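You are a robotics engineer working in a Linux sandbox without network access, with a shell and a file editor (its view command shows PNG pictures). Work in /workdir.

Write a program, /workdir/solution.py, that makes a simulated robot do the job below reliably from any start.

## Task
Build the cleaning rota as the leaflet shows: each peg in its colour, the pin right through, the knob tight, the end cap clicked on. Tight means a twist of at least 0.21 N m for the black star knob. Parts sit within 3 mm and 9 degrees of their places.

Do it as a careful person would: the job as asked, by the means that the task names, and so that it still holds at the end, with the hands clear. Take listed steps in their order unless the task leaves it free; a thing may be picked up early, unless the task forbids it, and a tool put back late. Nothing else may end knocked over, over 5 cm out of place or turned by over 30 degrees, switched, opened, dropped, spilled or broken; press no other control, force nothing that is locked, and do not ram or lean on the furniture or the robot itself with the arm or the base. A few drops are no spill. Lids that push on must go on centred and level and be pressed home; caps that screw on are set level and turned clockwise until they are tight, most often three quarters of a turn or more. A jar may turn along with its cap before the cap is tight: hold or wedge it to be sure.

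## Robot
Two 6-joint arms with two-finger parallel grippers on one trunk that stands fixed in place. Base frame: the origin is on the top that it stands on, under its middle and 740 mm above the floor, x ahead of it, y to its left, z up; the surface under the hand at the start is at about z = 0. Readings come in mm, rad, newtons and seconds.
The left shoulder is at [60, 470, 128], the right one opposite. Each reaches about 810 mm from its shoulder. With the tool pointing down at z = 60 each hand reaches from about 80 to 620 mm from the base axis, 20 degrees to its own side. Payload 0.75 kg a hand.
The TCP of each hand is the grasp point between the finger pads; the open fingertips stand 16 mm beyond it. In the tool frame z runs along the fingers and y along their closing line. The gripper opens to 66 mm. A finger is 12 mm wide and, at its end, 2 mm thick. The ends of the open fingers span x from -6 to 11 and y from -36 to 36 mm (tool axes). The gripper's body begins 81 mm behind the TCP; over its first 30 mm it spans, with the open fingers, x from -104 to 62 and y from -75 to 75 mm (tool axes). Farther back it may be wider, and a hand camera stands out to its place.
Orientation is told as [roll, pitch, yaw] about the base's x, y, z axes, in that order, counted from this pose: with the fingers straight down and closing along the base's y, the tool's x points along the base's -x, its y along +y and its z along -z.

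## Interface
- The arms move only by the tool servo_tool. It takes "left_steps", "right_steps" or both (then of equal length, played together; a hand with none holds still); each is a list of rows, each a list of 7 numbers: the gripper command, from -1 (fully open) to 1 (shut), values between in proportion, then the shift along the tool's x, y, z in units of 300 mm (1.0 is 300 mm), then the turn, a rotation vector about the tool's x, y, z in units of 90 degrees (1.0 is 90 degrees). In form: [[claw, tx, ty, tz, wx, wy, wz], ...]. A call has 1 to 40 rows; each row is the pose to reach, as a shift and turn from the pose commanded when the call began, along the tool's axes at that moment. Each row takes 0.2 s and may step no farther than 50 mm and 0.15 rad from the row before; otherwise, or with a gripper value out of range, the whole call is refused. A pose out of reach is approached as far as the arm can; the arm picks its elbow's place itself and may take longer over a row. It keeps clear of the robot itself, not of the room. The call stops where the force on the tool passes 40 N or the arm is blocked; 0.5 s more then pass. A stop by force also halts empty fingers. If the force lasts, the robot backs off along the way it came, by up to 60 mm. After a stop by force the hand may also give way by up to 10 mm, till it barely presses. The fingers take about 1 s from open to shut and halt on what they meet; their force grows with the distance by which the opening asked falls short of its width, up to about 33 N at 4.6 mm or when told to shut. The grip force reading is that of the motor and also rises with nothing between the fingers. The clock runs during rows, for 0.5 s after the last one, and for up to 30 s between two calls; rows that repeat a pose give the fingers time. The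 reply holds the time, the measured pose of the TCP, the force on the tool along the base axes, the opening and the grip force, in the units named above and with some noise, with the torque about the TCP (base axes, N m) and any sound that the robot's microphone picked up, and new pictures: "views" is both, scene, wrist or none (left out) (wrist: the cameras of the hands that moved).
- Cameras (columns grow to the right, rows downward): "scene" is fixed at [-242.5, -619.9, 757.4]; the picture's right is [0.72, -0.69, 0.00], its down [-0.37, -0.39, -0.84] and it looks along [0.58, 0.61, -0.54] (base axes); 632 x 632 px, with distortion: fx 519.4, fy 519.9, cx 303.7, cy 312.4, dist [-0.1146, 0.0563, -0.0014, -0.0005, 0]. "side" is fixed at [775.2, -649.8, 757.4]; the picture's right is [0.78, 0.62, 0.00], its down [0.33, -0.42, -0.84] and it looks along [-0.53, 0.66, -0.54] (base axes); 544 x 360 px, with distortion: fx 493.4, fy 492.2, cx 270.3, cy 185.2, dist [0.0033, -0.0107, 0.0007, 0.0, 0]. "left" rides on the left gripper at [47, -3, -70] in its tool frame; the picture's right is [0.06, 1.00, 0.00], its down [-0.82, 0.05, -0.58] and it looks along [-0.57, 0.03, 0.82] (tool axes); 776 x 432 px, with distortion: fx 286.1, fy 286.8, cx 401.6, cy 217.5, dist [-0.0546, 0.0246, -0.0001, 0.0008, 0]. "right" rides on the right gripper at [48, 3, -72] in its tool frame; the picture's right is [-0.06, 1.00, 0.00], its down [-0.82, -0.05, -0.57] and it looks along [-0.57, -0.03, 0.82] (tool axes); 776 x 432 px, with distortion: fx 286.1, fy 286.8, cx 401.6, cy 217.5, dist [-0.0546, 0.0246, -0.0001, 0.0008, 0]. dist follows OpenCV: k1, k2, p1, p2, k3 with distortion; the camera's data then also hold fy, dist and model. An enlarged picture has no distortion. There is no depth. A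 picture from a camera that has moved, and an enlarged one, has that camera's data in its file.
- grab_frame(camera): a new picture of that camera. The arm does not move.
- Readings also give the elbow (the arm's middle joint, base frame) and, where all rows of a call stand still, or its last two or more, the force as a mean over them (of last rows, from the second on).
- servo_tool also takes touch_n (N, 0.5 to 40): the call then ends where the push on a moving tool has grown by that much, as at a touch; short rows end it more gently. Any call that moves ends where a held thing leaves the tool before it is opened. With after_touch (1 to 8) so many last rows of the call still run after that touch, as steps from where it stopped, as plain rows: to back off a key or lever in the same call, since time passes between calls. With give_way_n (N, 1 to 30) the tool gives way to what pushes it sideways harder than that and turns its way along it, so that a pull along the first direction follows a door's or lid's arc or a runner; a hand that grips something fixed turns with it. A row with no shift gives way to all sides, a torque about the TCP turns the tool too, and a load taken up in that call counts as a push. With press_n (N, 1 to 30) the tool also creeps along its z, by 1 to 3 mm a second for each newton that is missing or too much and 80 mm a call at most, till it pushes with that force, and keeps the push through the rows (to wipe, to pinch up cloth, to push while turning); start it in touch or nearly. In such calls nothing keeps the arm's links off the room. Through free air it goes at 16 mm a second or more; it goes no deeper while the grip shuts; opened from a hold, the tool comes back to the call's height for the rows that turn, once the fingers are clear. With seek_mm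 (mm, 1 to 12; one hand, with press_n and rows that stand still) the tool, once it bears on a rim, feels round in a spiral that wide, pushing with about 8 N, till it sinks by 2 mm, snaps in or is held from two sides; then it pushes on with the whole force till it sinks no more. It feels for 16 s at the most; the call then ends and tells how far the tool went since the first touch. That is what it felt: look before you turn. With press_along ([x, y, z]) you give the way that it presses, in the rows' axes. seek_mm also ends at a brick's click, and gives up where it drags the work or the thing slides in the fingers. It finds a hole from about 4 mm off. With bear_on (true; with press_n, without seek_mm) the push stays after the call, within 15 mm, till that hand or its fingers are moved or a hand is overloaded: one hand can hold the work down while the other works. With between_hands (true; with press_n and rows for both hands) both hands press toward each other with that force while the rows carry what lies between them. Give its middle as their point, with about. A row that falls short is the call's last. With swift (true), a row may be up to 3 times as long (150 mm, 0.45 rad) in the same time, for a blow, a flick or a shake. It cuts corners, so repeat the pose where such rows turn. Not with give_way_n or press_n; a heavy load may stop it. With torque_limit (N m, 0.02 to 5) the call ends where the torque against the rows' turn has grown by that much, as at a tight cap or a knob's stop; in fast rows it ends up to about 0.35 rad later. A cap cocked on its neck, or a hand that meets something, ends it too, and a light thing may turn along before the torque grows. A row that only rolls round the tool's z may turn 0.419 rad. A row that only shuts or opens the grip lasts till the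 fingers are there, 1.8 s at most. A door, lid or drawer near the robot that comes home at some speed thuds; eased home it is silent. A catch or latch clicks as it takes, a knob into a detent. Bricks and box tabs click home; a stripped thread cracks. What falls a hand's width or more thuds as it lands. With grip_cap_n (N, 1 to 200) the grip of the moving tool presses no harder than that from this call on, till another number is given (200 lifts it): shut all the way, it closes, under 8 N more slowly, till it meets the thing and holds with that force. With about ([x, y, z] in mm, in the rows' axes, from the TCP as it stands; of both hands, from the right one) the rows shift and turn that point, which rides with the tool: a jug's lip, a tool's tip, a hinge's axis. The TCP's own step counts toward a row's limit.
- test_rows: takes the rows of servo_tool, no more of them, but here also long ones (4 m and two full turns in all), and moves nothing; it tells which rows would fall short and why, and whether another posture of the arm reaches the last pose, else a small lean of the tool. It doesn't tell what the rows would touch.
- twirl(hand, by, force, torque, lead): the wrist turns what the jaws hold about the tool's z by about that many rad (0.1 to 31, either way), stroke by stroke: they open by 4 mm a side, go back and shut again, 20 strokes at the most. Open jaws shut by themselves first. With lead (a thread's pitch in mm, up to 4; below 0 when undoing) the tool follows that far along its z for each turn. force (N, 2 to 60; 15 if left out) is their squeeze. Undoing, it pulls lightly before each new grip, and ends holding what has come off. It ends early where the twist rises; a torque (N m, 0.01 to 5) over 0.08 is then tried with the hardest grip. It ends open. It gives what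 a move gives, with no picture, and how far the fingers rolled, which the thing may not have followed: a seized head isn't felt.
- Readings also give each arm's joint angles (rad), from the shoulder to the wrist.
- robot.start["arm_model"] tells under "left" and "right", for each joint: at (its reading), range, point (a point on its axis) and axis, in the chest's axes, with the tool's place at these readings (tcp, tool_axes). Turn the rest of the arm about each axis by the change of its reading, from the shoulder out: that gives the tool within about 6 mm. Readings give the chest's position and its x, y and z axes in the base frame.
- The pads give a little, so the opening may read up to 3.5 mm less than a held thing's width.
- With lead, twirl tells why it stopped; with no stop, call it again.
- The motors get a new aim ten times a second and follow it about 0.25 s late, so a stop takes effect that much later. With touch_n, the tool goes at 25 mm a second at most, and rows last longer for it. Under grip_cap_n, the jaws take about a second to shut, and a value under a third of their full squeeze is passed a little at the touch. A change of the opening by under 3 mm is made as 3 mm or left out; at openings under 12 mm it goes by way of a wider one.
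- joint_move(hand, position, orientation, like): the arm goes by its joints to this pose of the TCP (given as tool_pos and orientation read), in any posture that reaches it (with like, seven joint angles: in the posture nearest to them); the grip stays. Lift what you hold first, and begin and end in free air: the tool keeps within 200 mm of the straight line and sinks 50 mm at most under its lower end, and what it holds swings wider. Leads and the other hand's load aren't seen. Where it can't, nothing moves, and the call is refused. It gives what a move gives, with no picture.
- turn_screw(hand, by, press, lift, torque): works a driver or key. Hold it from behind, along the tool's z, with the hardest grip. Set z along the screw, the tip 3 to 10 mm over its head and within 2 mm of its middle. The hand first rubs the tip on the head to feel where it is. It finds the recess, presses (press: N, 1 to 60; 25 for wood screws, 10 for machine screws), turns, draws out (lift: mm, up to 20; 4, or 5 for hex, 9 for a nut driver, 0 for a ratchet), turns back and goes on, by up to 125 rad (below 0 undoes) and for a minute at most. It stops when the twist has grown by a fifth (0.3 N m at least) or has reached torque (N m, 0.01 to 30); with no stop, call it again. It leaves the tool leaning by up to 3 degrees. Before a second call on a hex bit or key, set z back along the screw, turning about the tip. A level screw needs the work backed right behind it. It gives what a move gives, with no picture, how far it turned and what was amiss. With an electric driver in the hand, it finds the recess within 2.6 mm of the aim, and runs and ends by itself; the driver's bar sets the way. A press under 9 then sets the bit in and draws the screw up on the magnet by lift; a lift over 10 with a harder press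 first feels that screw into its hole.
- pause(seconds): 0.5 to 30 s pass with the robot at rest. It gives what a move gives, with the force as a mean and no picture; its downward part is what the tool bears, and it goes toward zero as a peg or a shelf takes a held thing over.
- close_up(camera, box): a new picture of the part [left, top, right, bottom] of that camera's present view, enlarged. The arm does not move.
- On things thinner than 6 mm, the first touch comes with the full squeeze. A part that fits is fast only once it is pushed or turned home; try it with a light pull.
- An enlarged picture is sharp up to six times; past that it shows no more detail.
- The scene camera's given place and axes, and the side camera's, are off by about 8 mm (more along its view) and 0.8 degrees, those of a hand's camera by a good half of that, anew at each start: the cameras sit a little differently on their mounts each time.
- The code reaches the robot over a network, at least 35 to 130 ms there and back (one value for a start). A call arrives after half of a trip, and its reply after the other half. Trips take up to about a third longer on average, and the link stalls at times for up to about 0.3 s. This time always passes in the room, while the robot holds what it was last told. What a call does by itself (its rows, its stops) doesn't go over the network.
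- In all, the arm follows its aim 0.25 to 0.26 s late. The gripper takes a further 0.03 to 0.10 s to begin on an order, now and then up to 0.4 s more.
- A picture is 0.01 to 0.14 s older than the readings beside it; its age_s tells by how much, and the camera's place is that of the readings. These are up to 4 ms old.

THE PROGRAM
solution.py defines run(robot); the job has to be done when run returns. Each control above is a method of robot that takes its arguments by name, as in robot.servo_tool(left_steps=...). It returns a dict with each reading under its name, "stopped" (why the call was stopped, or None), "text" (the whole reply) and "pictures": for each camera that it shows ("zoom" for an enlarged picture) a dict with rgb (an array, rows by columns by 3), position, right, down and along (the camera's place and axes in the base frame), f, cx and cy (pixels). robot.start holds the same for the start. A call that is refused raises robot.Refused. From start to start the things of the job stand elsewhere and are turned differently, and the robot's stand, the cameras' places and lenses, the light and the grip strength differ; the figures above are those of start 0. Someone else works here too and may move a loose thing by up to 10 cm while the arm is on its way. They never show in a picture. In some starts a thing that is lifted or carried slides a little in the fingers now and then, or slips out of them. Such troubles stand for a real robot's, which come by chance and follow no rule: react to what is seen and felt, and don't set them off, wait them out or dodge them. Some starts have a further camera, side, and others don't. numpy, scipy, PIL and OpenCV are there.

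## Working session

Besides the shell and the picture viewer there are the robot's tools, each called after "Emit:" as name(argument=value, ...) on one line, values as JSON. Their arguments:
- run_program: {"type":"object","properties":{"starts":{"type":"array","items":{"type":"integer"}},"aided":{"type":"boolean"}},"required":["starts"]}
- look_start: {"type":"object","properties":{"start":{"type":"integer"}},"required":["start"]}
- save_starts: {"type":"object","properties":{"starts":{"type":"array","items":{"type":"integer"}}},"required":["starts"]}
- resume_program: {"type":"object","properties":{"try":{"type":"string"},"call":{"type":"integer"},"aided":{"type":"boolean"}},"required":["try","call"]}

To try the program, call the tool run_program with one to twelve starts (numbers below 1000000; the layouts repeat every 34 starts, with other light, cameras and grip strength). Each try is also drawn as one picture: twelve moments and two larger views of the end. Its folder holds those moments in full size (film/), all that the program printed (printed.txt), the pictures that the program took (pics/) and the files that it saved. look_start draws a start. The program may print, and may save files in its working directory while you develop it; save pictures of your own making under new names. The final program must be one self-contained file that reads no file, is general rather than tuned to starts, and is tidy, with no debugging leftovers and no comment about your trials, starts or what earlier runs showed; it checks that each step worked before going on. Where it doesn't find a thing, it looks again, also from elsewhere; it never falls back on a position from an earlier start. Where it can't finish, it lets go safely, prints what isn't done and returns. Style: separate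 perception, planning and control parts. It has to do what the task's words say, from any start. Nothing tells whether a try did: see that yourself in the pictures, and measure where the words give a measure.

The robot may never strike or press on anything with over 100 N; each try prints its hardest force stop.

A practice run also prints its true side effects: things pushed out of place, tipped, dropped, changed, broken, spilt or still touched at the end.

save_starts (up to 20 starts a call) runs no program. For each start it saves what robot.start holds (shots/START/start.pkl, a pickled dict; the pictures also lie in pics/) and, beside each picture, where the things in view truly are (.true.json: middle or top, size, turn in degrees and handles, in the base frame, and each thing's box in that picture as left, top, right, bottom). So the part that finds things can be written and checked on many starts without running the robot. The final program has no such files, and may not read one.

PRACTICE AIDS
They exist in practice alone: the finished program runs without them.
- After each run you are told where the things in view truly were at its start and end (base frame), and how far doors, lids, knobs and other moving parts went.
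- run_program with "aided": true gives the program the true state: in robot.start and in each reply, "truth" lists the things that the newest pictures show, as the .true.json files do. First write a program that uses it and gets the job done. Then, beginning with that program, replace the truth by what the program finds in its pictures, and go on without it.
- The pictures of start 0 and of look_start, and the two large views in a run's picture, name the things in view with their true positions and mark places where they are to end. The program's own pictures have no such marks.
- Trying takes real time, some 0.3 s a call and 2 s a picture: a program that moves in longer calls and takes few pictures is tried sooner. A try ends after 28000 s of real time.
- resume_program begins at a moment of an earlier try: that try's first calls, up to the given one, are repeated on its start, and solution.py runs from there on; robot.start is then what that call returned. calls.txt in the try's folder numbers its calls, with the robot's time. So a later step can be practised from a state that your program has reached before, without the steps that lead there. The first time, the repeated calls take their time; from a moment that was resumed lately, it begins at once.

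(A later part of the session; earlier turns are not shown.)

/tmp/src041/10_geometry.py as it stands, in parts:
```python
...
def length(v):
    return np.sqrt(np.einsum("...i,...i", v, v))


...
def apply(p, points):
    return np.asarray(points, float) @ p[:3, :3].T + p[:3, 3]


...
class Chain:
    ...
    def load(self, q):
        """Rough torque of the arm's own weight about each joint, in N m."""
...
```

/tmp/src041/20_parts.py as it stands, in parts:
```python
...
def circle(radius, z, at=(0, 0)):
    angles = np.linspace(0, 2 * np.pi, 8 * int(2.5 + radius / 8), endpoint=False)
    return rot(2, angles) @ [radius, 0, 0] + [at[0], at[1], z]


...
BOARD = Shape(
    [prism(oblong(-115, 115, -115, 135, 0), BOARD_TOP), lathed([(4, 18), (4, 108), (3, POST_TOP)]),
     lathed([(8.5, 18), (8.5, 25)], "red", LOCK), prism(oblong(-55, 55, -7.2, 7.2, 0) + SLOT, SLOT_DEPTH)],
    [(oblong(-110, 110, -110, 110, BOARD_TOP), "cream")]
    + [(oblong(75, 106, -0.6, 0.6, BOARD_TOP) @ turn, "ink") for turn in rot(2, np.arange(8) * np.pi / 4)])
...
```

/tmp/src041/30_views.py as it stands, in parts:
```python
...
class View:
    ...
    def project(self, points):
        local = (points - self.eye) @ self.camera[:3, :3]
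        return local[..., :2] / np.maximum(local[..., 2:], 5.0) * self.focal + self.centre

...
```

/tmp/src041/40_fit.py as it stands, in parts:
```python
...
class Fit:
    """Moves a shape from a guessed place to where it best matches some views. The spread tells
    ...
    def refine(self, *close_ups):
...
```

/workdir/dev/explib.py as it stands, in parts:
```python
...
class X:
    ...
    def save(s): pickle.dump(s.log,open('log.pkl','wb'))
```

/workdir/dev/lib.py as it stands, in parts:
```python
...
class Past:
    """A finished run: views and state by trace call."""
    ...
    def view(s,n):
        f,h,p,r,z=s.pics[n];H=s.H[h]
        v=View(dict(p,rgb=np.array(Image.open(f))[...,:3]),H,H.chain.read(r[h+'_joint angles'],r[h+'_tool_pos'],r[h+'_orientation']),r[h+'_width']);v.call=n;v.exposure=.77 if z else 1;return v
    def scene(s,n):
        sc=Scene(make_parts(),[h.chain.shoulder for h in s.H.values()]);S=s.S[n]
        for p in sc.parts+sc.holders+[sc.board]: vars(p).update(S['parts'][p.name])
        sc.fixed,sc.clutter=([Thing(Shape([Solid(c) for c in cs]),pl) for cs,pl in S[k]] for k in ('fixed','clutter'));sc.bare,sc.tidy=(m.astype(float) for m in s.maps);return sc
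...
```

Emit:
resume_program(try="040_start31", call=877, aided=true)

```text
start 31: the program ran to its end; ended at 2004 s after 245 calls; force stops 0; side effects: rt nut is still touched; picture: runs/043_start31/film.png
truly, at the start (base frame, mm): rota board middle [273.0, 84.0, 55.0], turned 1.0 degrees; flat spacer middle [467.0, 74.0, 4.0], turned -13.0 degrees; rota disc middle [246.0, 416.0, 14.0], turned 83.0 degrees; red room peg middle [321.0, -178.0, 26.0], turned -90.0 degrees; orange room peg middle [369.0, -132.0, 26.0], turned -90.0 degrees; yellow room peg middle [321.0, -86.0, 26.0], turned -90.0 degrees; green room peg middle [210.0, -254.0, 20.0], turned -30.0 degrees; blue room peg middle [369.0, -178.0, 26.0], turned -90.0 degrees; purple room peg middle [167.0, -120.0, 20.0], turned -101.0 degrees; black room peg middle [369.0, -86.0, 26.0], turned -90.0 degrees; white room peg middle [504.0, -233.0, 20.0], turned -161.0 degrees; red pointer middle [375.0, 291.0, 4.0], turned 159.0 degrees; lock pin middle [508.0, -315.0, 7.0], turned 121.0 degrees; tall collar middle [168.0, -208.0, 10.0], turned 98.0 degrees; title plate middle [441.0, -92.0, 31.0], turned -96.0 degrees; black star knob middle [220.0, -151.0, 8.0], turned -53.0 degrees
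truly, at the end (base frame, mm): rota board middle [270.0, 88.0, 55.0], turned 0.0 degrees; rota disc middle [270.0, 78.0, 40.0], turned -3.0 degrees; red room peg middle [300.0, 115.0, 48.0], turned 172.0 degrees; orange room peg middle [324.0, 97.0, 41.0], turned -82.0 degrees; yellow room peg middle [323.0, 53.0, 41.0], turned -157.0 degrees; green room peg middle [310.0, 27.0, 48.0], turned 25.0 degrees; blue room peg middle [171.0, 91.0, 29.0], turned 127.0 degrees; purple room peg middle [209.0, 83.0, 48.0], turned 157.0 degrees; black room peg middle [233.0, 112.0, 48.0], turned 33.0 degrees; white room peg middle [251.0, 132.0, 41.0], turned -135.0 degrees; red pointer middle [269.0, 53.0, 58.0], turned -3.0 degrees; lock pin middle [269.0, 45.0, 48.0], turned 147.0 degrees; tall collar middle [270.0, 78.0, 72.0], turned -78.0 degrees; title plate middle [441.0, -92.0, 31.0], turned -96.0 degrees; black star knob middle [270.0, 78.0, 89.0], turned 10.0 degrees; end cap middle [474.0, 148.0, 8.0], turned -99.0 degrees
KICK 0 first ['red!', 'ora!', 'yel12', 'gre!', 'blu!', 'pur!', 'bla!', 'whi-7']
KICK 0 FAST ['yel6']
KICK 1 FAST ['whi15']
cycles 29
```

```bash
cd /workdir; grep -E "cyc|KICK" runs/043_start31/trace.txt | cut -c1-120
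```

```text
3 KICK 0 first ['red!', 'ora!', 'yel12', 'gre!', 'blu!', 'pur!', 'bla!', 'whi-7'] disc 270 78 40 y1 t0
13 KICK 0 FAST ['yel6'] disc 270 78 40 y1 t0
17 cyc 0 True True 0.58 0.62 disc 270 78 40 y1 t0 board 270 87 55 y0 t0 2
20 KICK 1 FAST ['whi15'] disc 270 78 40 y1 t0
24 cyc 1 True True 0.60 0.59 disc 270 78 40 y1 t0 board 270 87 55 y0 t0 2
31 cyc 2 True True 0.61 0.61 disc 270 78 40 y1 t0 board 270 87 55 y0 t0 2
38 cyc 3 True True 0.59 0.60 disc 270 78 40 y1 t0 board 270 87 55 y0 t0 2
45 cyc 4 True True 0.59 0.67 disc 270 78 40 y1 t0 board 270 87 55 y0 t0 2
52 cyc 5 True True 0.61 0.57 disc 270 78 40 y0 t0 board 270 87 55 y0 t0 2
65 cyc 6 True True 0.59 0.60 disc 270 78 40 y0 t0 board 270 87 55 y0 t0 2
72 cyc 7 True True 0.62 0.63 disc 270 78 40 y0 t0 board 270 87 55 y0 t0 3
79 cyc 8 True True 0.62 0.57 disc 270 78 40 y0 t0 board 270 87 55 y0 t0 3
86 cyc 9 True True 0.59 0.54 disc 270 78 40 y0 t0 board 270 87 55 y0 t0 3
93 cyc 10 True True 0.58 0.65 disc 270 78 40 y0 t0 board 270 87 55 y0 t0 3
100 cyc 11 True True 0.62 0.59 disc 270 78 40 y-1 t0 board 270 87 55 y0 t0 3
113 cyc 12 True True 0.69 0.67 disc 270 78 40 y-1 t0 board 270 87 55 y0 t0 3
120 cyc 13 True True 0.67 0.62 disc 270 78 40 y-1 t0 board 270 87 55 y0 t0 3
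127 cyc 14 True True 0.60 0.66 disc 270 78 40 y-1 t0 board 270 87 55 y0 t0 3
134 cyc 15 True True 0.62 0.67 disc 270 78 40 y-1 t0 board 270 87 55 y0 t0 3
141 cyc 16 True True 0.64 0.66 disc 270 78 40 y-1 t0 board 270 87 55 y0 t0 3
148 cyc 17 True True 0.64 0.60 disc 270 78 40 y-1 t0 board 270 87 55 y0 t0 3
161 cyc 18 True True 0.74 0.66 disc 270 78 40 y-2 t0 board 270 87 55 y0 t0 3
168 cyc 19 True True 0.74 0.61 disc 270 78 40 y-2 t0 board 270 88 55 y0 t0 3
175 cyc 20 True True 0.74 0.59 disc 270 78 40 y-2 t0 board 270 88 55 y0 t0 3
182 cyc 21 True True 0.64 0.59 disc 270 78 40 y-2 t0 board 270 88 55 y0 t0 3
189 cyc 22 True True 0.73 0.61 disc 270 78 40 y-2 t0 board 270 88 55 y0 t0 3
196 cyc 23 True True 0.71 0.68 disc 270 78 40 y-2 t0 board 270 88 55 y0 t0 3
209 cyc 24 True True 0.68 0.64 disc 270 78 40 y-2 t0 board 270 88 55 y0 t0 3
216 cyc 25 True True 0.61 0.60 disc 270 78 40 y-3 t0 board 270 88 55 y0 t0 3
223 cyc 26 True True 0.63 0.63 disc 270 78 40 y-3 t0 board 270 88 55 y0 t0 3
230 cyc 27 True True 0.60 0.60 disc 270 78 40 y-3 t0 board 270 88 55 y0 t0 3
237 cyc 28 True True 0.58 0.53 disc 270 78 40 y-3 t0 board 270 88 55 y0 t0 3
244 cyc 29 True True 0.60 0.67 disc 270 78 40 y-3 t0 board 270 88 55 y0 t0 3
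```

```bash
cd /workdir/dev; cat > t121.py <<'E'
import pickle,glob,re,sys,numpy as np
R=[]
for f in sorted(sum((glob.glob('/workdir/runs/%s/log.pkl'%p) for p in sys.argv[1:]),[])):
    L=pickle.load(open(f,'rb'));last={};sp=None;kicks=[];most=0;tight=[n for n,l in enumerate(L) if 'torque_limit' in l[1]]
    for n,(name,kw,r,_) in enumerate(L):
        now={t['name']:t for t in r.get('truth',[])};k=0
        seated=lambda t:39<t['centre'][2]<44 and t['tilt']<10
        for nm,t in now.items():
            if 'room' in nm and nm in last and seated(last[nm]) and (abs(t['centre'][2]-last[nm]['centre'][2])>3 or abs((t['yaw']-last[nm]['yaw']+180)%360-180)>8): k+=1
        last.update(now);most=max(most,sum(seated(t) for nm,t in last.items() if 'room' in nm))
        if 'flat spacer' in now and abs(now['flat spacer']['centre'][2]-22)<2 and not kicks: sp=now['flat spacer']['yaw']-last['rota board']['yaw']
        if k>=2 and not (kicks and n-int(kicks[-1].rstrip('T'))<30): kicks.append('%d%s'%(n,'T'*(n in tight)))
    if sp is not None and most>1: R.append(((sp+22.5)%45-22.5,f.split('/')[-2][1:3]+'_'+f.split('/')[-2][9:],kicks))
print('  '.join('%d:%s%s'%(a,b,k[:3] if k else '') for a,b,k in sorted(R)))
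E
python3 t121.py '020*' '03*' '040*' '041*'; python3 -c "import mujoco" 
```

```text
-22:33_3  -21:31_2  -20:20_0['401', '939']  -19:20_12['1497']  -17:40_33  -16:41_36  -15:40_12  -13:37_15  -13:40_11  -13:40_18  -12:31_12['424', '569']  -12:41_53  -11:38_16['626', '1006']  -11:39_23  -10:39_25  -8:41_60['807T']  -7:39_24  -5:30_12  -5:33_7  -5:37_16  -4:33_8  -4:38_19['765', '1021']  -2:38_22  -1:38_11['461']  0:40_32  0:41_45  1:33_13['467']  2:20_7['314', '665']  2:33_5  2:38_29  6:30_1['655']  6:30_4['429']  6:38_20  7:31_17  7:37_14  8:31_4  8:39_30  9:39_21  11:37_9  11:41_50  12:30_27['282']  12:37_6  13:40_10  13:40_31['878T']  15:31_27  15:33_29  15:41_65  16:33_10['600']  18:20_5['356', '451', '711']  18:39_26  20:30_2['456', '789']  20:39_28  21:41_47  22:31_1
```

```bash
cd /workdir; awk '$1>=1060 && $1<=1300' runs/041_start36/trace.txt | grep -vE "track .* peg|track (spacer|disc|pointer|pin|collar|knob|cap)" | cut -c1-130 | head -150
```

```text
1065   track plate  #445 s0.73 v0.89 [-0.6 -0.1 -0.2 0 0 -0.4]
1067 PLATE left 15.0 0.5  t1742 cpu157
1070   track plate  #446 s0.69 v0.89 [-0.8 -0.1 0.2 0 0 -0.2]
1075   shut 4.8 [-0.3 -0.3 -0.9] [0.5 -0.3 0.8]
1077   held #447 s0.78 v0.52 [-0.2 0.3 0.5 0.1 -1.0 0.7] or #448 s0.78 v0.52 [-0.6 0.2 0.2 0 -0.3 0.5]
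1080   held #449 s0.78 v0.52 [-0.1 0 0.6 0.2 -0.5 0] or #450 s0.81 v0.53 [-0.5 0 0.4 0.2 0.1 -0.1]
1080   track board  #451 s0.79 v0.12 [0.2 0 0.3 0 0 0]
1081   down 22.0 0.47 -0.10 0.06 3.6
1082   down 19.0 0.62 -0.37 0.30 4.1
1083   down 16.0 -0.37 -0.10 1.97 3.9
1085   held #452 s0.77 v0.52 [-0.1 0 0.3 0 -0.3 0.1] or #453 s0.80 v0.53 [-0.4 0 0 0 0.4 -0.1]
1085    zoom #454 s0.77 v0.57 [0.0 0 0 -0.1 0 0]
1085   track board  #455 s0.79 v0.13 [-0.1 0.1 0.2 0 0 -0.1]
1086   down 13.5 0.64 -1.01 1.28 -0.3
1087   down 11.8 0.24 -0.61 0.30 2.2
1088   down 10.9 -0.39 -0.12 -0.16 4.5
1089   down 9.0 0.22 -0.48 0.34 3.2
1090   down 7.0 0.13 -0.16 -0.03 4.2
1091   down 4.5 -0.22 0.49 -1.48 6.9
1092   down 1.0 -0.81 1.69 -4.85 11.3
1093   more 3.8 12.4
1093 BALK
1096   held #456 s0.74 v0.53 [-0.2 0.1 0.1 -0.1 2.4 0] or #457 s0.78 v0.53 [-0.5 0 -0.5 -0.2 3.4 -0.2]
1096   track board  #458 s0.78 v0.12 [-0.1 -0.2 -0.1 0 0 0.1]
1097   down 22.0 0.23 0.28 0.37 -1.7
1098   down 19.0 1.17 -1.83 1.40 -1.8
1099   down 16.0 -0.31 -0.60 0.66 3.3
1101   held #459 s0.75 v0.52 [0.0 0 -0.1 0.1 0.1 0.1] or #460 s0.80 v0.52 [-0.3 -0.1 -0.7 -0.1 1.1 -0.1]
1101    zoom #461 s0.77 v0.58 [0.0 0 -0.1 -0.1 0.1 0]
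1101   track board  #462 s0.75 v0.11 [0.4 0.1 -0.2 0 0 0]
1102   down 13.5 0.94 -0.91 0.93 2.0
1103   down 11.8 0.19 -0.26 -0.45 3.5
1104   down 9.0 -0.48 0.10 -0.08 4.0
1105   down 7.0 -0.21 -0.08 -0.04 4.4
1106   down 4.5 -0.22 0.29 -1.54 4.9
1107   down 1.0 -0.71 1.23 -3.74 11.5
1108   more 3.6 13.7
1108 BALK
1111   held #463 s0.69 v0.53 [-0.5 0.1 0.6 0.1 2.3 0.1] or #464 s0.76 v0.53 [-0.2 -0.2 -1.6 -0.3 4.7 -0.3]
1111   track board  #465 s0.76 v0.11 [-0.5 0 0.3 0 0 -0.1]
1112   down 22.0 -0.09 0.16 0.07 -2.4
1113   down 19.0 1.08 -1.31 1.54 -0.4
1114   down 16.0 0.10 -0.10 0.17 4.2
1116   held #466 s0.70 v0.53 [0.0 0.1 -0.2 0.2 0.2 0.1] or #467 s0.73 v0.52 [-0.3 0 -0.8 0 1.0 -0.2]
1116    zoom #468 s0.71 v0.59 [0.0 -0.1 0 -0.2 0 -0.1]
1116   track board  #469 s0.77 v0.11 [0.2 0 -0.3 0 0 0]
1117   down 13.5 0.47 -0.26 -0.26 3.5
1118   down 11.8 -0.07 0.19 0.27 3.8
1119   down 9.0 0.10 0.00 -0.27 3.8
1120   down 7.0 0.41 -0.15 0.01 3.1
1121   down 4.5 -0.09 0.24 -0.57 5.2
1122   down 1.0 -0.65 0.77 -3.22 10.2
1123   more 3.6 13.1
1123 BALK
1126   held #470 s0.71 v0.52 [-0.2 0 0.2 0 1.6 0] or #471 s0.73 v0.52 [-1.0 0.1 1.1 0.2 1.1 0.1]
1126   track board  #472 s0.78 v0.12 [0.1 0.1 0.2 0 0 -0.1]
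1127   down 22.0 0.05 -0.58 0.44 -2.4
1128   down 19.0 0.48 -0.42 0.74 2.6
1129   down 16.0 -0.08 -0.11 -1.27 4.0
1131   held #473 s0.63 v0.52 [0 0.1 0 0.1 0 -0.1] SLID #474 s0.75 v0.52 [-0.7 0.2 0.8 0.3 -0.4 0]
1131    zoom #475 s0.77 v0.59 [-0.1 0 0.3 -0.1 -0.3 0.1]
1134   held #476 s0.77 v0.52 [0 0 0.1 0.2 -0.1 0.1] or #477 s0.77 v0.52 [0 0 0.1 0.2 -0.1 0.1]
1134   track board  #478 s0.76 v0.12 [0 0.2 0 0 0 0]
1135   down 22.0 0.32 -0.48 0.13 2.3
1136   down 19.0 0.78 -0.41 1.61 3.3
1137   down 16.0 0.89 0.59 0.42 3.5
1139   held #479 s0.74 v0.52 [0.2 -0.1 -0.8 -0.1 0.8 -0.1] or #480 s0.74 v0.52 [0.2 -0.1 -0.9 -0.1 0.9 -0.1]
1139    zoom #481 s0.75 v0.58 [0.0 0 0 -0.1 0 0]
1139   track board  #482 s0.76 v0.11 [0.1 -0.1 -0.1 0 0 0]
1140   down 13.5 0.85 -0.65 0.70 4.6
1141   down 11.8 1.15 -0.78 2.04 1.6
1142   down 10.9 -0.23 -0.14 1.13 3.0
1143   down 9.0 0.31 -0.80 1.68 -2.2
1144   down 7.0 0.16 -0.21 2.51 5.4
1145   down 4.5 0.23 -0.17 -0.18 -1.5
1146   down 1.0 -0.54 1.08 -3.25 10.1
1147   more 3.0 13.0
1150   track plate  #483 s0.79 v0.55 [1.3 -0.9 -2.7 -0.1 0.6 -0.6]
1158   track board  #484 s0.82 v1.20 [0 -0.2 -0.4 0.1 0 0.1]
1158   track plate FAR #500 s0.78 v0.84 [5.5 1.9 7.4 -0.3 -6.3 0.9]
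1158 SETBACK plate not everything has stayed in its place 
1210 SURVEY 24
1218   track board  #501 s0.82 v1.19 [0.1 0 -0.1 -0.2 0.1 0]
1218 found pla 0.71
1218 PLATE left 15.0 0.9  t2042 cpu178
1222   track plate  #517 s0.84 v0.61 [-0.6 0.1 -0.3 0 0 0.3]
1227   shut 4.8 [-0.3 -0.2 0.1] [0.3 0.1 -0.1]
1229   held #518 s0.78 v0.53 [-0.1 0.3 0.8 0.7 -0.7 0.4] or #519 s0.78 v0.53 [0.2 0.3 1.6 0.9 -2.0 0.7]
1231   held #520 s0.83 v0.53 [-0.1 0 0.2 0 -0.5 0] or #521 s0.84 v0.53 [-0.1 0 0.4 0 -0.6 0.1]
1231   track board  #522 s0.80 v0.12 [0.0 -0.3 0.3 0 0 -0.1]
1232   down 22.0 0.63 -0.02 1.50 2.7
1233   down 19.0 0.52 -1.14 1.14 -0.5
1234   down 16.0 0.15 -0.79 -0.14 2.5
1236   held #523 s0.79 v0.53 [0 0 0.1 0 -0.2 0] or #524 s0.81 v0.53 [-0.1 0 0.2 0 -0.3 0]
1236    zoom #525 s0.80 v0.58 [0.0 0 0 -0.1 0 0]
1236   track board  #526 s0.78 v0.11 [-0.1 0 0.2 0 0 0.1]
1237   down 13.5 -0.75 -0.29 -1.84 3.7
1238   down 11.8 -0.98 -0.08 -0.71 4.0
1239   down 10.9 -0.73 0.40 -0.98 3.4
1240   down 10.3 -0.47 0.18 -0.39 3.7
1241   down 9.0 -0.71 0.19 -0.39 4.1
1242   down 7.0 -0.45 0.13 -0.68 4.0
1243   down 4.5 -1.09 1.63 -2.42 9.9
1244   more 6.7 11.4
1244 BALK
1247   held #527 s0.82 v0.53 [0.0 0 0 -0.1 0.1 0] or #528 s0.82 v0.53 [0.0 0 0 -0.1 0.1 0]
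1247   track board  #529 s0.79 v0.12 [-0.1 0.2 0.2 0 0 0]
1248   down 22.0 0.37 -0.81 0.44 3.1
1249   down 19.0 -0.18 -0.01 0.31 4.2
1250   down 16.0 -0.16 0.29 -0.04 4.2
1252   held #530 s0.81 v0.53 [0.0 0 0 0 0.1 -0.1] or #531 s0.82 v0.53 [0.4 0.1 0.4 0.2 -0.8 0.1]
1252    zoom #532 s0.81 v0.58 [0.0 0 0 -0.1 0 0]
1252   track board  #533 s0.78 v0.11 [0.1 0 0 0 0 0]
1253   down 13.5 1.05 -0.66 2.23 0.0
1254   down 11.8 0.37 -0.28 1.15 3.4
1255   down 9.0 -0.08 -0.15 0.04 3.6
1256   down 7.0 -0.26 -0.16 0.01 5.4
1257   down 4.5 -0.74 1.10 -2.03 9.0
1258   more 6.5 11.0
1259   down 1.0 -0.82 0.76 -2.82 12.9
1260   more 3.7 16.7
1260 BALK
1263   held #534 s0.78 v0.53 [0.1 0.1 0.4 0 2.6 0.1] or #535 s0.81 v0.53 [-0.1 0 -0.3 0 3.6 -0.1]
1263   track board  #536 s0.78 v0.11 [0.1 -0.1 -0.1 0 0 -0.1]
1264   down 22.0 -0.51 0.36 0.80 -2.2
1265   down 19.0 1.80 -1.60 0.77 -2.5
1266   down 16.0 0.56 0.21 0.05 3.8
1268   held #537 s0.79 v0.53 [0.1 0 -0.3 0.1 0.4 0.1] or #538 s0.81 v0.53 [-0.2 0 -1.0 0.1 1.3 -0.1]
1268    zoom #539 s0.79 v0.58 [0 -0.1 0.1 -0.2 0 -0.1]
1268   track board  #540 s0.74 v0.10 [-0.2 0.1 0.1 0 0 0.1]
1269   down 13.5 -0.17 -0.18 0.10 4.0
1270   down 11.8 0.23 -0.66 0.39 5.0
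1271   down 10.9 0.78 -1.07 1.70 0.7
1272   down 10.3 0.65 -1.04 1.21 -0.3
1275   held #541 s0.76 v0.53 [0 0 0 0.2 -0.1 0] or #542 s0.80 v0.53 [-0.3 0 -0.4 0.1 0.7 -0.1]
1275   track board  #543 s0.79 v0.12 [0.1 0.2 0 0 0 -0.2]
1276   down 22.0 0.28 -0.84 0.80 -2.1
1277   down 19.0 0.16 -0.52 0.77 3.6
1278   down 16.0 -0.27 -0.09 -0.37 3.1
1280   held #544 s0.75 v0.53 [0.0 0 -0.1 0 0.1 0] or #545 s0.82 v0.53 [-0.2 -0.1 -0.7 -0.1 1.1 -0.2]
1280    zoom #546 s0.77 v0.58 [0.0 0 0 -0.2 0 -0.1]
1280   track board  #547 s0.76 v0.11 [0.1 0 -0.1 0 0 0.1]
1281   down 13.5 0.84 0.04 0.51 3.0
1282   down 11.8 -0.07 0.52 0.15 3.2
1283   down 9.0 0.27 0.49 -0.31 3.8
1284   down 7.0 0.03 0.08 -0.01 3.5
1285   down 4.5 -0.16 0.32 -0.14 3.5
1286   down 1.0 -0.04 0.16 -0.14 3.7
1289   track plate  #548 s0.83 v0.57 [-1.1 -0.1 -0.8 -0.2 0 0.1]
1297   track board  #549 s0.83 v1.17 [0 -0.1 -0.4 0 0 0]
```

```bash
cd /workdir/dev; cat t112.py; cat > t122.py <<'E'
import pickle,glob,re,sys,numpy as np
# true plate pose in the board frame while it is lowered
for f in sorted(sum((glob.glob('/workdir/runs/%s/log.pkl'%p) for p in sys.argv[1:]),[])):
    L=pickle.load(open(f,'rb'));T=[l.split() for l in open(f.replace('log.pkl','trace.txt')) if l[0].isdigit()]
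    st=[i for i,t in enumerate(T) if t[1]=='PLATE']
    if not st: continue
    o=[];pitch=''
    def tr(n,k):
        for j in range(n,n-40,-1):
            for t in L[j][2].get('truth',[]):
                if k in t['name']: return t
    for t in T[st[0]:]:
        n=int(t[0])
        if t[1]=='PLATE': o.append('P'+t[3])
        if t[1]=='BALK': o.append('B')
        if t[1]=='down' and t[2]=='7.0' or t[1]=='END':
            b,p=tr(n,'board'),tr(n,'plate')
            if not p: continue
            a=np.radians(b['yaw']);d=np.subtract(p['centre'],b['centre'])
            o.append('(%.0f %.0f z%d)'%(np.cos(a)*d[0]+np.sin(a)*d[1],-np.sin(a)*d[0]+np.cos(a)*d[1]+10-123,p['centre'][2]))
    print(f.split('/')[-2][1:3]+'_'+f.split('/')[-2][9:],' '.join(o)[:170])
E
python3 t122.py '039*' '040*' '041*'
```

```text
from lib import *
ims=[]
for a in sys.argv[1:]:
    run,*ns=a.split(':');P=Past(run)
    for n in map(int,ns):
        v=P.view(n);S=P.S[n+1] if P.S[n+1]['load'] else P.S[n]
        part=[p for p in make_parts() if p.name==(S['load'][0] if S['load'] else 'knob')][0]
        pl=v.tool@S['load'][1] if S['load'] else P.S[n+1]['parts']['knob']['place']
        f=Fit(part.shape,pl,[v],[0]*6);ims.append(drawfit(f,v,420,1.35))
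sheet(ims,3,'/tmp/a.png')
39_21 P0.0 (0 0 z49) (1 -1 z41)
39_23 P0.0 (-1 0 z47) (-1 -1 z41)
39_24 P0.0 (-2 0 z48) (-2 0 z41)
39_25 P0.0 (-0 -0 z48) (-0 -0 z41)
39_26 P37.0 (-3 -1 z49) P-0.0 (-0 0 z48) (0 -1 z41)
39_28 P-15.0 P0.0 (-1 1 z51) B (-1 0 z48) (-1 0 z41)
39_30 P-15.0 P0.0 (-1 0 z48) (-1 0 z41)
40_10 P37.0 (-0 1 z48) (-1 0 z41)
40_11 P0.0 (-2 1 z51) B (-1 0 z50) B (-1 0 z48) (-1 0 z41)
40_12 P45.0 (-1 0 z48) (-1 1 z41)
40_18 P-15.0 P0.0 (-1 -1 z48) (1 -0 z41)
40_31 P0.0 P0.0 B B B B B (5 7 z46) B (6 8 z43) B (-134 -326 z3)
40_32 P15.0 (-0 0 z48) (-0 0 z41)
40_33 P37.0 (0 0 z49) (-1 -0 z41)
41_36 P0.0 P15.0 (1 -0 z50) B (2 -0 z49) B (-0 0 z50) B (2 -0 z48) P15.0 (-0 0 z50) B (-0 0 z49) B (-1 0 z49) (-1 0 z41)
41_45 P0.0 (0 0 z49) (-1 0 z41)
41_47 P37.0 (0 0 z48) (-1 0 z41)
41_50 P45.0 (-0 0 z49) (1 0 z41)
41_53 P37.0 (2 0 z48) (1 0 z41)
41_60 P37.0 (-0 0 z49) (-1 1 z41)
41_65 P0.0 P0.0 (-0 1 z48) (1 1 z41)
```

```bash
cd /workdir/dev; cat > t123.py <<'E'
from lib import *
P=Past('041_start36');ims=[]
for n in (1084,1150,1155,1157):
    n=min(k for k in P.pics if k>=n)
    v=P.view(n);sc=P.scene(n);im=v.rgb.copy()
    c=v.project(apply(sc.board.place,BOARD.solids[3].corners))
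    for p in c: cv2.circle(im,tuple(int(a) for a in np.rint(p)),1,(255,0,255),-1)
    ims.append(im)
Image.fromarray(np.vstack([np.hstack(ims[:2]),np.hstack(ims[2:])])).save('/tmp/a.png')
E
python3 t123.py
```

```text
(no output)
```

View /tmp/a.png

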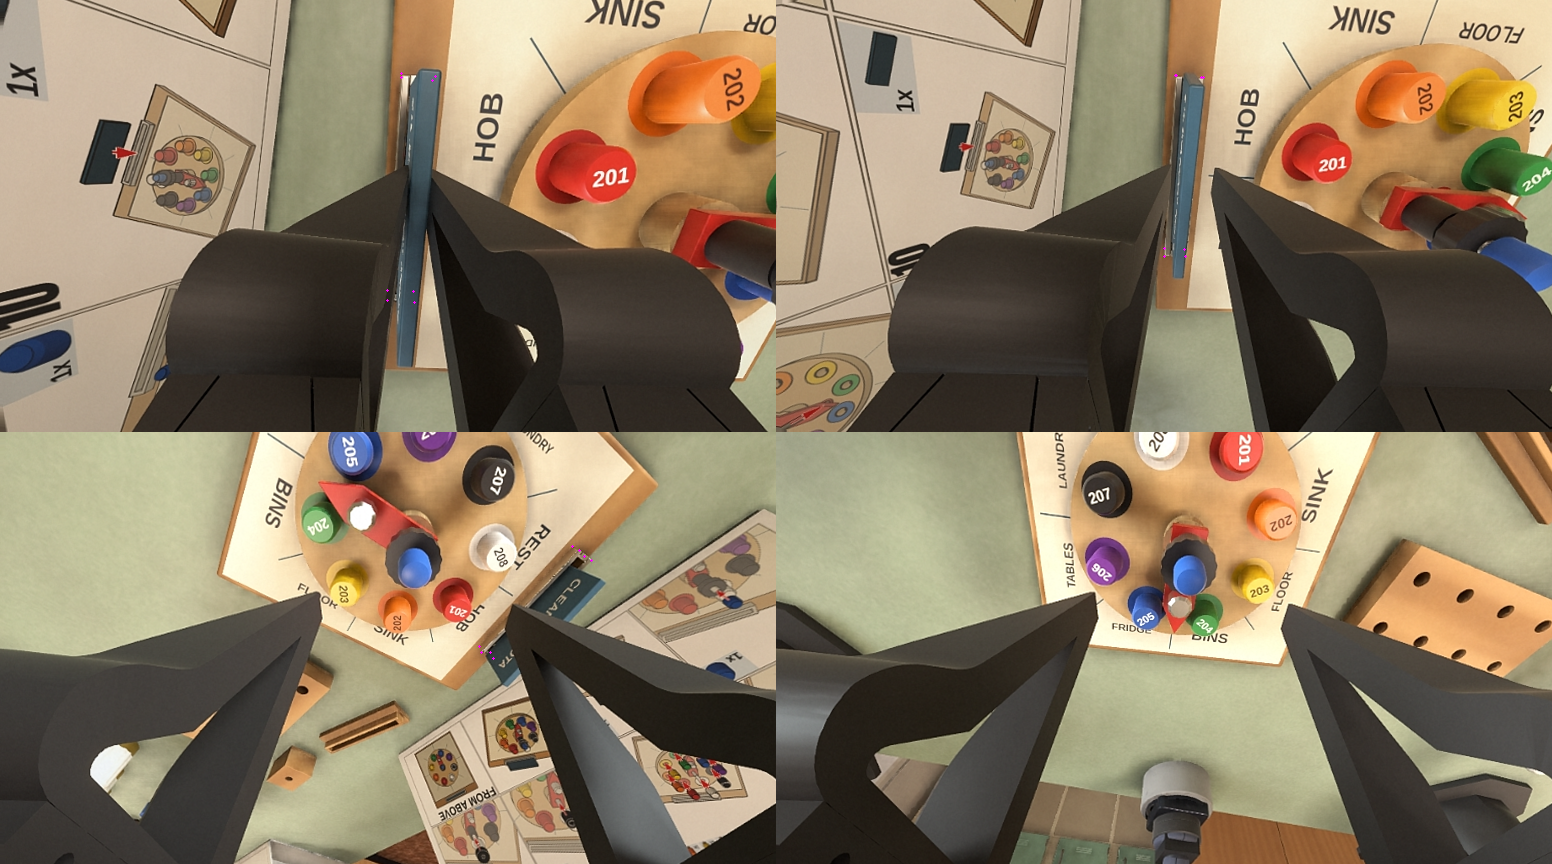

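```bash
cd /workdir/dev; cat > t124.py <<'E'
from lib import *
ims=[]
for run in sys.argv[1:]:
    P=Past(run);c=[]
    for n in P.pics:
        if n not in P.S or n+1 not in P.S or P.S[n]['parts']['board']['place'] is None or P.S[n]['parts']['plate']['handled'] or P.pics[n][4]: continue
        f,h,p,r,z=P.pics[n];B=P.S[n+1]['parts']['board']['place'];pts=apply(B,BOARD.solids[3].corners)-p['position']
        d=pts@p['along'];row=pts@p['down']/d*287+217;col=pts@p['right']/d*287+400
        if d.min()>0 and row.min()>0 and (row.max()<170 or row.max()<230 and abs(col-400).min()>100) and col.min()>0 and col.max()<776: c.append((length(pts.mean(0))+2*length(pts.mean(0)[:2]),n))
    for _,n in sorted(c)[:1]:
        v=P.view(n);B=P.S[n+1]['parts']['board']['place'];B=Fit(BOARD,B,[v],[1,1,.5,.1,.1,.5]).refine().place;k=10
        X,Y=np.meshgrid(np.arange(-620,620)/k,np.arange(-120,120)/k);uv=v.project(apply(B,np.stack([X,123-Y,0*X+28],-1).reshape(-1,3))).reshape(*X.shape,2).astype(np.float32)
        im=cv2.remap(v.rgb,uv[...,0],uv[...,1],cv2.INTER_CUBIC)
        for x in range(-50,51,5):
            for y in (-3,3): cv2.circle(im,(620+x*k,120+y*k),1,(255,0,255),-1)
        ims.append(im);print(run,n)
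Image.fromarray(np.vstack(ims)).save('/tmp/a.png')
E
python3 t124.py 041_start36 041_start47 040_start11 039_start28
```

```text
041_start36 881
041_start47 224
040_start11 276
039_start28 957
```

View /tmp/a.png

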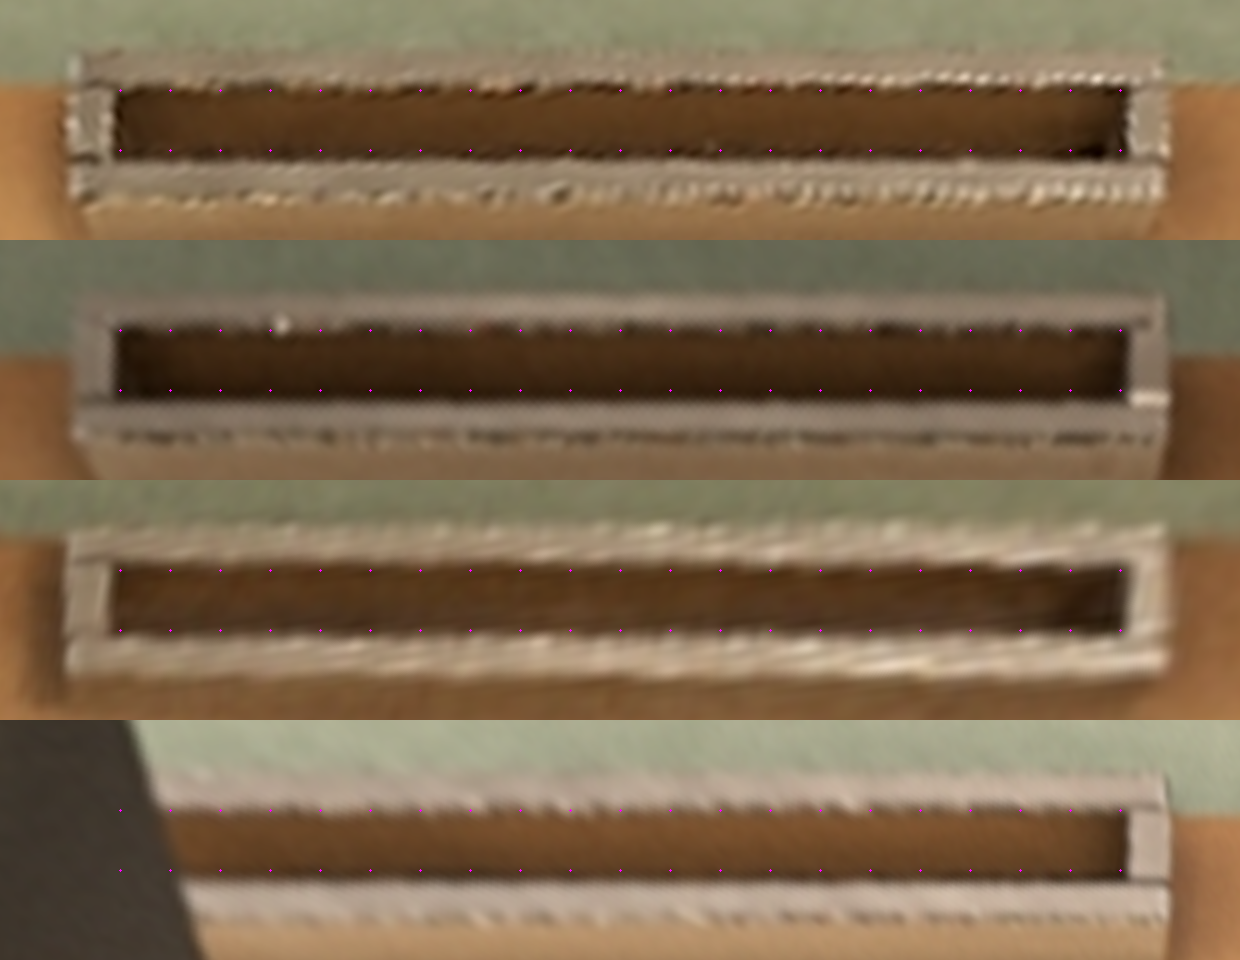

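```bash
cd /workdir; cat src/60_plan.py
```

```text
# ======================================================================================
# Planning
# ======================================================================================

@functools.cache
def gripper_balls():
    """Balls that cover the shut gripper: x, y, z, radius, and the side that they open to."""
    balls = [(-55, 0, -112, 24, 0), (-84, 0, -108, 26, 0), (47, 0, -76, 19, 0), (33, 0, -92, 18, 0)]
    balls += [(x, y, -88, 17, 0) for x in (-21, -4, 12) for y in np.linspace(-66, 66, 9)]
    for piece, spacing in zip(finger_pieces(0), [3, 6, 9, 10, 10, 10] * 2):
        balls += [(*point, (spacing - 3) / 3, np.sign(point[1])) for point in Solid(piece).skin(spacing)]
    return np.array(balls)


class Body:
    """An arm with its fingers at some opening, and what it holds, among obstacles."""

    def __init__(self, hand, opening, obstacles, load=None):
        self.hand, self.obstacles, balls = hand, obstacles, gripper_balls()
        self.centres = balls[:, :3] + np.outer(balls[:, 4], [0, opening / 2, 0])
        self.radii = balls[:, 3]
        if load is not None:
            skin = apply(load.place, load.shape.skin)
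            self.centres, self.radii = np.vstack([self.centres, skin]), np.r_[self.radii, np.zeros(len(skin))]

    def reaches(self, angles):
        chain = self.hand.chain
        return (((angles > chain.low + 0.08) & (angles < chain.high - 0.08)).all(-1)
                & (abs(angles[..., 3]) < 2.0) & (angles[..., 4] > 0.3) & (chain.stretch(angles) < 0.99))

    def gap(self, angles, limit=20.0):
        """For each set of joint angles, the least gap to any obstacle, and the least to the table."""
        chain = self.hand.chain
        elbow, wrist, _, _ = chain.skeleton(angles + self.hand.offset)
        tool = self.hand.tool(angles)
        links = [np.linspace(*ends, 6, axis=1) for ends in (((chain.shoulder + elbow) / 2, elbow), (elbow, wrist),
                                                            (wrist, tool[:, :3, 3] - 135 * tool[:, :3, 2]))]
        centres = np.hstack([self.centres @ tool[:, :3, :3].transpose(0, 2, 1) + tool[:, None, :3, 3], *links])
        radii = np.r_[self.radii, np.full(18, 52)]
        gaps = [(clearance(self.obstacles, centres[:, some], limit + radii[some].max()) - radii[some]).min(1)
                for some in (radii < 5, radii >= 5)]
        return np.minimum(*gaps), (centres[..., 2] - radii).min(1)

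    def strain(self, angles):
        """How awkward each posture is."""
        return (0.1 * (angles[..., 3] / 1.2) ** 2 + 0.1 * (angles[..., 5] / 2.2) ** 4 + 0.03 / angles[..., 4] ** 2
                + 0.3 * ((self.hand.chain.stretch(angles) - 0.9).clip(0) / 0.07) ** 2)

    def rate(self, tools, rise, floor=0.0, care=0.0):
        """The cost of working at each pose and coming to it from above; infinite where that fails.
        Careful work needs an upright hand and a well bent arm, since these move most exactly."""
        costs, angles = np.full(tools.shape[:-2], np.inf), self.hand.solve(tools)
        raised = self.hand.solve(shifted(tools, rise * UP))
        lean = angle_of(-tools[..., 2, 2])
        slant = angle_of(tools[..., 2, :3] @ unit(self.hand.mount[:3, 3] - PAD))
        able = self.reaches(angles) & self.reaches(raised) & (abs(raised - angles) < 1).all(-1) & (lean < 1.1)
        lowest = (tools[able][:, 2, :3] @ self.centres.T + tools[able][:, 2, 3:] - self.radii).min(1)
        able[able] = lowest > floor + 0.2
        if able.any():
            gap = self.gap(angles[able], 12.0)[0]
            costs[able] = (self.strain(angles[able]) + 0.5 * lean[able] ** 2 + 2 * (slant[able] - 0.7).clip(0) ** 2
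                           + np.where(gap > 0.3, 3 / (1 + gap.clip(0)) ** 1.5, np.inf))
            stretch = self.hand.chain.stretch(angles[able])
            costs[able] += care * (4 * lean[able] ** 2 + 2 * ((stretch - 0.79).clip(0) / 0.06) ** 2)
        return costs

    def ladder(self, angles):
        """Postures that lead from this one upward, and then inward to a tucked one."""
        chain, rungs = self.hand.chain, [angles]
        tool = chain.forward(angles)
        inward = unit((chain.shoulder - tool[:3, 3]) * [1, 1, 0]) * (chain.stretch(angles) > 0.6)
        for rise, retreat in ((25, 0), (60, 0), (100, 25), (160, 70)):
            rung = chain.solve(shifted(tool, rise * UP + retreat * inward))
            if self.reaches(rung) and abs(rung - rungs[-1]).max() < 1:
                rungs.append(rung)
        return rungs + [np.r_[np.clip(angles[0], -1.1, 1.1), -0.25, 1.8, 0, 1.6, angles[5]]]

    def route(self, start, goal):
        """The cheapest joint waypoints from one posture to another, or None if all are blocked."""
        def cost(a, b, pace, least):
            far = length(np.subtract(*self.hand.chain.forward([a, b])[:, :3, 3])) + 60 * length(b - a)
            gap = np.minimum(*self.gap(np.linspace(a, b, int(far / pace) + 3)[1:], 30.0))
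            return far * (1 + 0.03 * ((30 - gap).clip(0) ** 2).mean()) + 1e6 * (gap.min() < least)

        if not np.isfinite(goal).all():
            return None
        ups, downs = self.ladder(start), self.ladder(goal)
        climbs = [np.cumsum([0] + [cost(a, b, 14, least - 2) for a, b in zip(rungs, rungs[1:])])
                  for rungs, least in ((ups, min(np.min(self.gap(start[None])), 0)), (downs, 0))]
        best, route = 1e6, None
        for i, j in sorted(np.ndindex(len(ups), len(downs)), key=sum):
            total = climbs[0][i] + climbs[1][j]
            if total < best and (total := total + cost(ups[i], downs[j], 20, 4)) < best:
                best, route = total, ups[1:i + 1] + downs[j::-1]
        return route


PITCHES = [0, 180, *np.outer([15, 28, 37, 45, 53, 70, 87, 105, 120, 130, 137, 143, 162], [1, -1]).flat]
FINGER_ROOM = 9.0
CRAMPED = 6.0, 7.5, (0, 1.5, 3)     # finger room, step and backs of the grips on a part that is hard to get at


@dataclasses.dataclass
class Transfer:
    """One arm takes a part with a grip and brings it to a rest, or else to its place on the board."""
    hand: HandModel
    grip: np.ndarray
    width: float
    opening: float
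    rest: np.ndarray
    cost: float         # of the whole way to the board
    risk: float         # the share of it that comes from taking the part


class Grips:
    """Poses of the tool in a part's frame, each drawn back from its full depth by one of some distances.
    Those in a column differ only by the part's symmetry. A pinch, given as a spot and the angle by which
    the closing line slopes, takes the place of the part's proper hold."""

    def __init__(self, part, hands, obstacles, room=FINGER_ROOM, step=15, backs=(0,), pinch=None):
        self.part, self.room, self.stride = part, room, round(15 / step)
        pitch, self.backs = np.array([(np.radians(angle), back) for angle in PITCHES for back in backs
                                      if pinch or abs(angle) <= part.pitch]).T
        spots, slope = pinch or (part.hold + np.outer(5 * (abs(np.cos(pitch)) + abs(np.sin(pitch))), UP), 0)
        upright = rot(2, np.radians(part.yaws or np.arange(0, 360, step)))[:, None] @ TOOL_DOWN
        turns = upright @ rot(0, slope) @ rot(1, pitch)
        self.poses = pose(spots + part.lead * upright[..., 0] - turns @ PAD - self.backs[:, None] * turns[..., 2], turns)
        if part.yaws:
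            self.poses, self.backs = self.poses.reshape(1, -1, 4, 4), np.tile(self.backs, len(part.yaws))
        self.bodies = [Body(hand, part.width + room, obstacles) for hand in hands]

    def rate(self, place, rise=45, stride=1, **options):
        tools = levelled(self.part, place) @ self.poses[::stride]
        return np.array([body.rate(tools, rise, **options) for body in self.bodies]) + 0.2 * self.backs

    def placing(self, place, **options):
        """The cost of holding the part at a place, for each hand and column."""
        return self.rate(place, stride=self.stride, **options).min(1)

    def taking(self):
        """The cost of each grip where the part is. After setbacks, chance lets other grips have a turn."""
        part = self.part
        costs = self.rate(part.place, floor=min(apply(part.place, part.shape.corners)[:, 2].min(), 1.5))
        return costs + 0.2 * part.setbacks * np.random.default_rng(part.setbacks).random(costs.shape)

    def cheapest(self, ways):
        """The best transfer, given the further costs of going to each rest."""
        part, costs = self.part, np.array([self.taking + cost[:, None] for cost, _ in ways])
        way, hand, row, column = np.unravel_index(costs.argmin(), costs.shape)
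        grip = inverse(part.place) @ levelled(part, part.place) @ self.poses[row, column]
        return Transfer(self.bodies[hand].hand, grip, part.width, part.width + self.room, ways[way][1], costs.min(),
                        self.taking[hand, row, column] if np.isfinite(costs.min()) else np.inf)


def levelled(part, place):
    """The same place of a round part, spun so that its x axis is level."""
    if part.yaws or abs(place[2, 2]) > 0.98:
        return place
    across = unit(np.cross(UP, place[:3, 2]))
    return pose(place[:3, 3], np.c_[across, np.cross(place[:3, 2], across), place[:3, 2]])


def free_spots(radius, hands, obstacles):
    """Roomy spots on the table: one near each arm, and some that both can reach."""
    spots = np.mgrid[40:480:15, -200:620:15, 12:13].reshape(3, -1).T.astype(float)
    room = clearance(obstacles, spots, 90.0)
    far = [abs(length((spots - hand.chain.shoulder)[:, :2]) - 380) for hand in hands]
    chosen = []
    for reach in (*far, *[np.max(far, 0)] * 4):
        merit = room - 0.5 * (reach - 120).clip(0) - 1e3 * (room < radius + 5)
        for spot in chosen:
            merit -= 1e3 * (length(spots - spot) < 70)
        if merit.max() > -200:
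            chosen.append(spots[merit.argmax()] * [1, 1, 0])
    return chosen


def rests(part, hands, obstacles):
    """Free places on the table where a part can be put down to be taken anew."""
    postures = [posture for tilt, posture in zip(part.tilts, part.postures)
                if tilt in (0, part.pitch) or 80 < tilt <= part.pitch - 45]
    return [pose(spot, rot(2, yaw)) @ posture
            for spot in free_spots(part.shape.radius, hands, obstacles) for posture in postures
            for yaw in np.radians(np.arange(0, 360, 360 if posture[2, 2] > 0.9 and not part.yaws else 30))]


def rests_as_held(load, hands, obstacles):
    """Places on the table where a load can be let go from a hand that points straight down."""
    posture = pose(rotation=TOOL_DOWN) @ load.place
    lowest = min(apply(posture, load.shape.corners)[:, 2].min(), -FINGER_END[2] - 1)
    return [pose(spot - lowest * UP) @ posture for spot in free_spots(load.shape.radius, hands, obstacles)]


def first_move(grips, goal, places):
    """The first transfer of the cheapest way to bring a part to its goal, by way of three rests at most."""
    part = grips.part
    fitting = grips.placing(shifted(goal, part.drop * UP), rise=part.entry - part.drop + 25, care=part.care)
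    # Seen much from the side, a part is hard to centre. Seen from straight behind, a head hides how its stem points.
    slant = angle_of(grips.poses[0, :, 2, :3] @ unit(grips.bodies[0].hand.mount[:3, 3] - PAD))
    fitting += 6 * (slant.clip(0.55, 0.9) - 0.55) ** 2
    if part.is_peg or part.shape is PIN:
        fitting += 0.5 * np.exp(-(slant / 0.22) ** 2)
    ways = [(fitting, None)]
    if places and grips.cheapest(ways).cost > 1.3:
        resting = np.array([grips.placing(place) for place in places])
        onward, hops = 1 + (resting + fitting).min((1, 2)), 1 + (resting[:, None] + resting).min((2, 3))
        for _ in range(2):
            onward = np.minimum(onward, (hops + onward).min(1))
        ways += zip(resting + onward[:, None, None], places)
    return grips.cheapest(ways)


def makeshift_moves(part, hands, obstacles, places):
    """Transfers that only bring a round, lying part into the open: it is pinched across
    its foot, from end to end, or slantwise across its head."""
    places = [place for place in places if abs(place[2, 2]) < 0.2]
    if part.yaws or abs(part.place[2, 2]) > 0.5 or not places:
        return
    foot, head = (part.shape.solids[k].corners for k in (0, -1))
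    slant = np.arctan2(*np.ptp(head, axis=0)[[2, 0]])
    for corners, slope in ((foot, 0), (part.shape.corners, np.pi / 2), (head, slant), (head, -slant)):
        pinched = dataclasses.replace(part, width=np.ptp(corners @ rot(0, slope)[:, 1]))
        grips = Grips(pinched, hands, [*obstacles, part], *CRAMPED, ((corners.min(0) + corners.max(0)) / 2, slope))
        if np.isfinite(grips.taking).any():
            yield grips.cheapest([(grips.placing(place), place) for place in places[:24]])


def plan_transfer(part, goal, hands, obstacles):
    """Tries roomy, deep grips first. Tight, shallow or makeshift ones are for a part that is hard to get at."""
    places = rests(part, hands, obstacles)
    best = first_move(Grips(part, hands, obstacles), goal, places)
    if best.cost > 5:
        cramped = first_move(Grips(part, hands, obstacles, *CRAMPED), goal, places)
        best = cramped if cramped.cost + 0.5 < best.cost else best
    if best.risk > 2.8:
        safer = [move for move in makeshift_moves(part, hands, obstacles, places) if move.risk + 1 < best.risk]
        best = min(safer, key=lambda move: move.cost, default=best)
    return best if np.isfinite(best.cost) else None


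def handiest(part, held, places, body, drop, rise):
    """Of some places for a held part, and their equals by its symmetry, the one that suits the arm best."""
    spins = pose(rotation=rot(2, np.radians(np.arange(0, 360, 360 if part.yaws else 7.5))))
    places = (np.reshape(places, (-1, 1, 4, 4)) @ spins).reshape(-1, 4, 4)
    costs = body.rate(shifted(places, (drop + 2) * UP) @ inverse(held), rise - drop, care=part.care * (drop > 0))
    return places[costs.argmin()] if np.isfinite(costs).any() else None


def above(hand, spot, roll):
    """The posture with the tool pointing straight down at a spot, and its last joint at an angle."""
    return np.r_[hand.solve(pose(spot, TOOL_DOWN))[:5], roll]


# Postures from which the hands' cameras cover the table with much overlap: bearing from the shoulder,
# distance, lean outward, lean sideways and roll of the tool (degrees and mm).
STATIONS = {
    "left": [(30, 250, 0, 0, 70), (45, 200, -15, 0, 0), (25, 360, 5, 0, 0), (15, 380, 15, 15, -70),
             (0, 300, -10, -15, 0), (-15, 390, 15, 0, 0), (-20, 240, 0, 0, -80), (-50, 200, -20, 0, 0),
             (-40, 400, 0, -15, 80), (-45, 500, 25, 0, 0), (-55, 340, -10, 15, 0), (-60, 470, 15, 0, 0),
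             (-65, 430, 0, 0, -70), (-85, 300, -15, 0, 0), (-80, 420, 0, 0, 70)],
    "right": [(20, 380, 15, 0, 0), (30, 260, 0, 0, 70), (45, 220, -15, 0, 0), (42, 480, 25, 0, 0),
              (45, 400, 0, 15, -70), (55, 360, -10, -15, 0), (65, 430, 0, 0, 70), (80, 300, -15, 0, 0),
              (81, 400, 0, 0, -70)]}
PARKED = np.array([0, -0.3, 1.75, 0, 1.7, 0])
ROLL_REACH = 3.5 * LOBE
# Along the tool's x and y: by how much a load looks nearer to the camera than it is,
# and where to try in turn if it does not go in. The camera is least sure along x.
PARALLAX = np.array([0.2, 0])
SEARCH = np.array([(0, 0), (0.5, 0), (-0.7, 0), (1.5, 0), (0, 1), (0, -1), (-1.7, 0), (2.5, 0),
                   (1.3, 1), (1.3, -1), (-1.3, 1), (-1.3, -1), (0, 0), (0, 0)])
GIVE_UP = 5
ROUNDS = 16
ROUNDS = 7  # DEV


def station(chain, bearing, distance, *turns):
    bearing, lean, sideways, roll = np.radians([bearing, *turns])
    return chain.solve(pose(chain.shoulder * [1, 1, 0] + rot(2, bearing) @ [distance, 0, 255],
                            rot(2, bearing) @ rot(1, -lean) @ rot(0, sideways) @ rot(2, roll) @ TOOL_DOWN))
```

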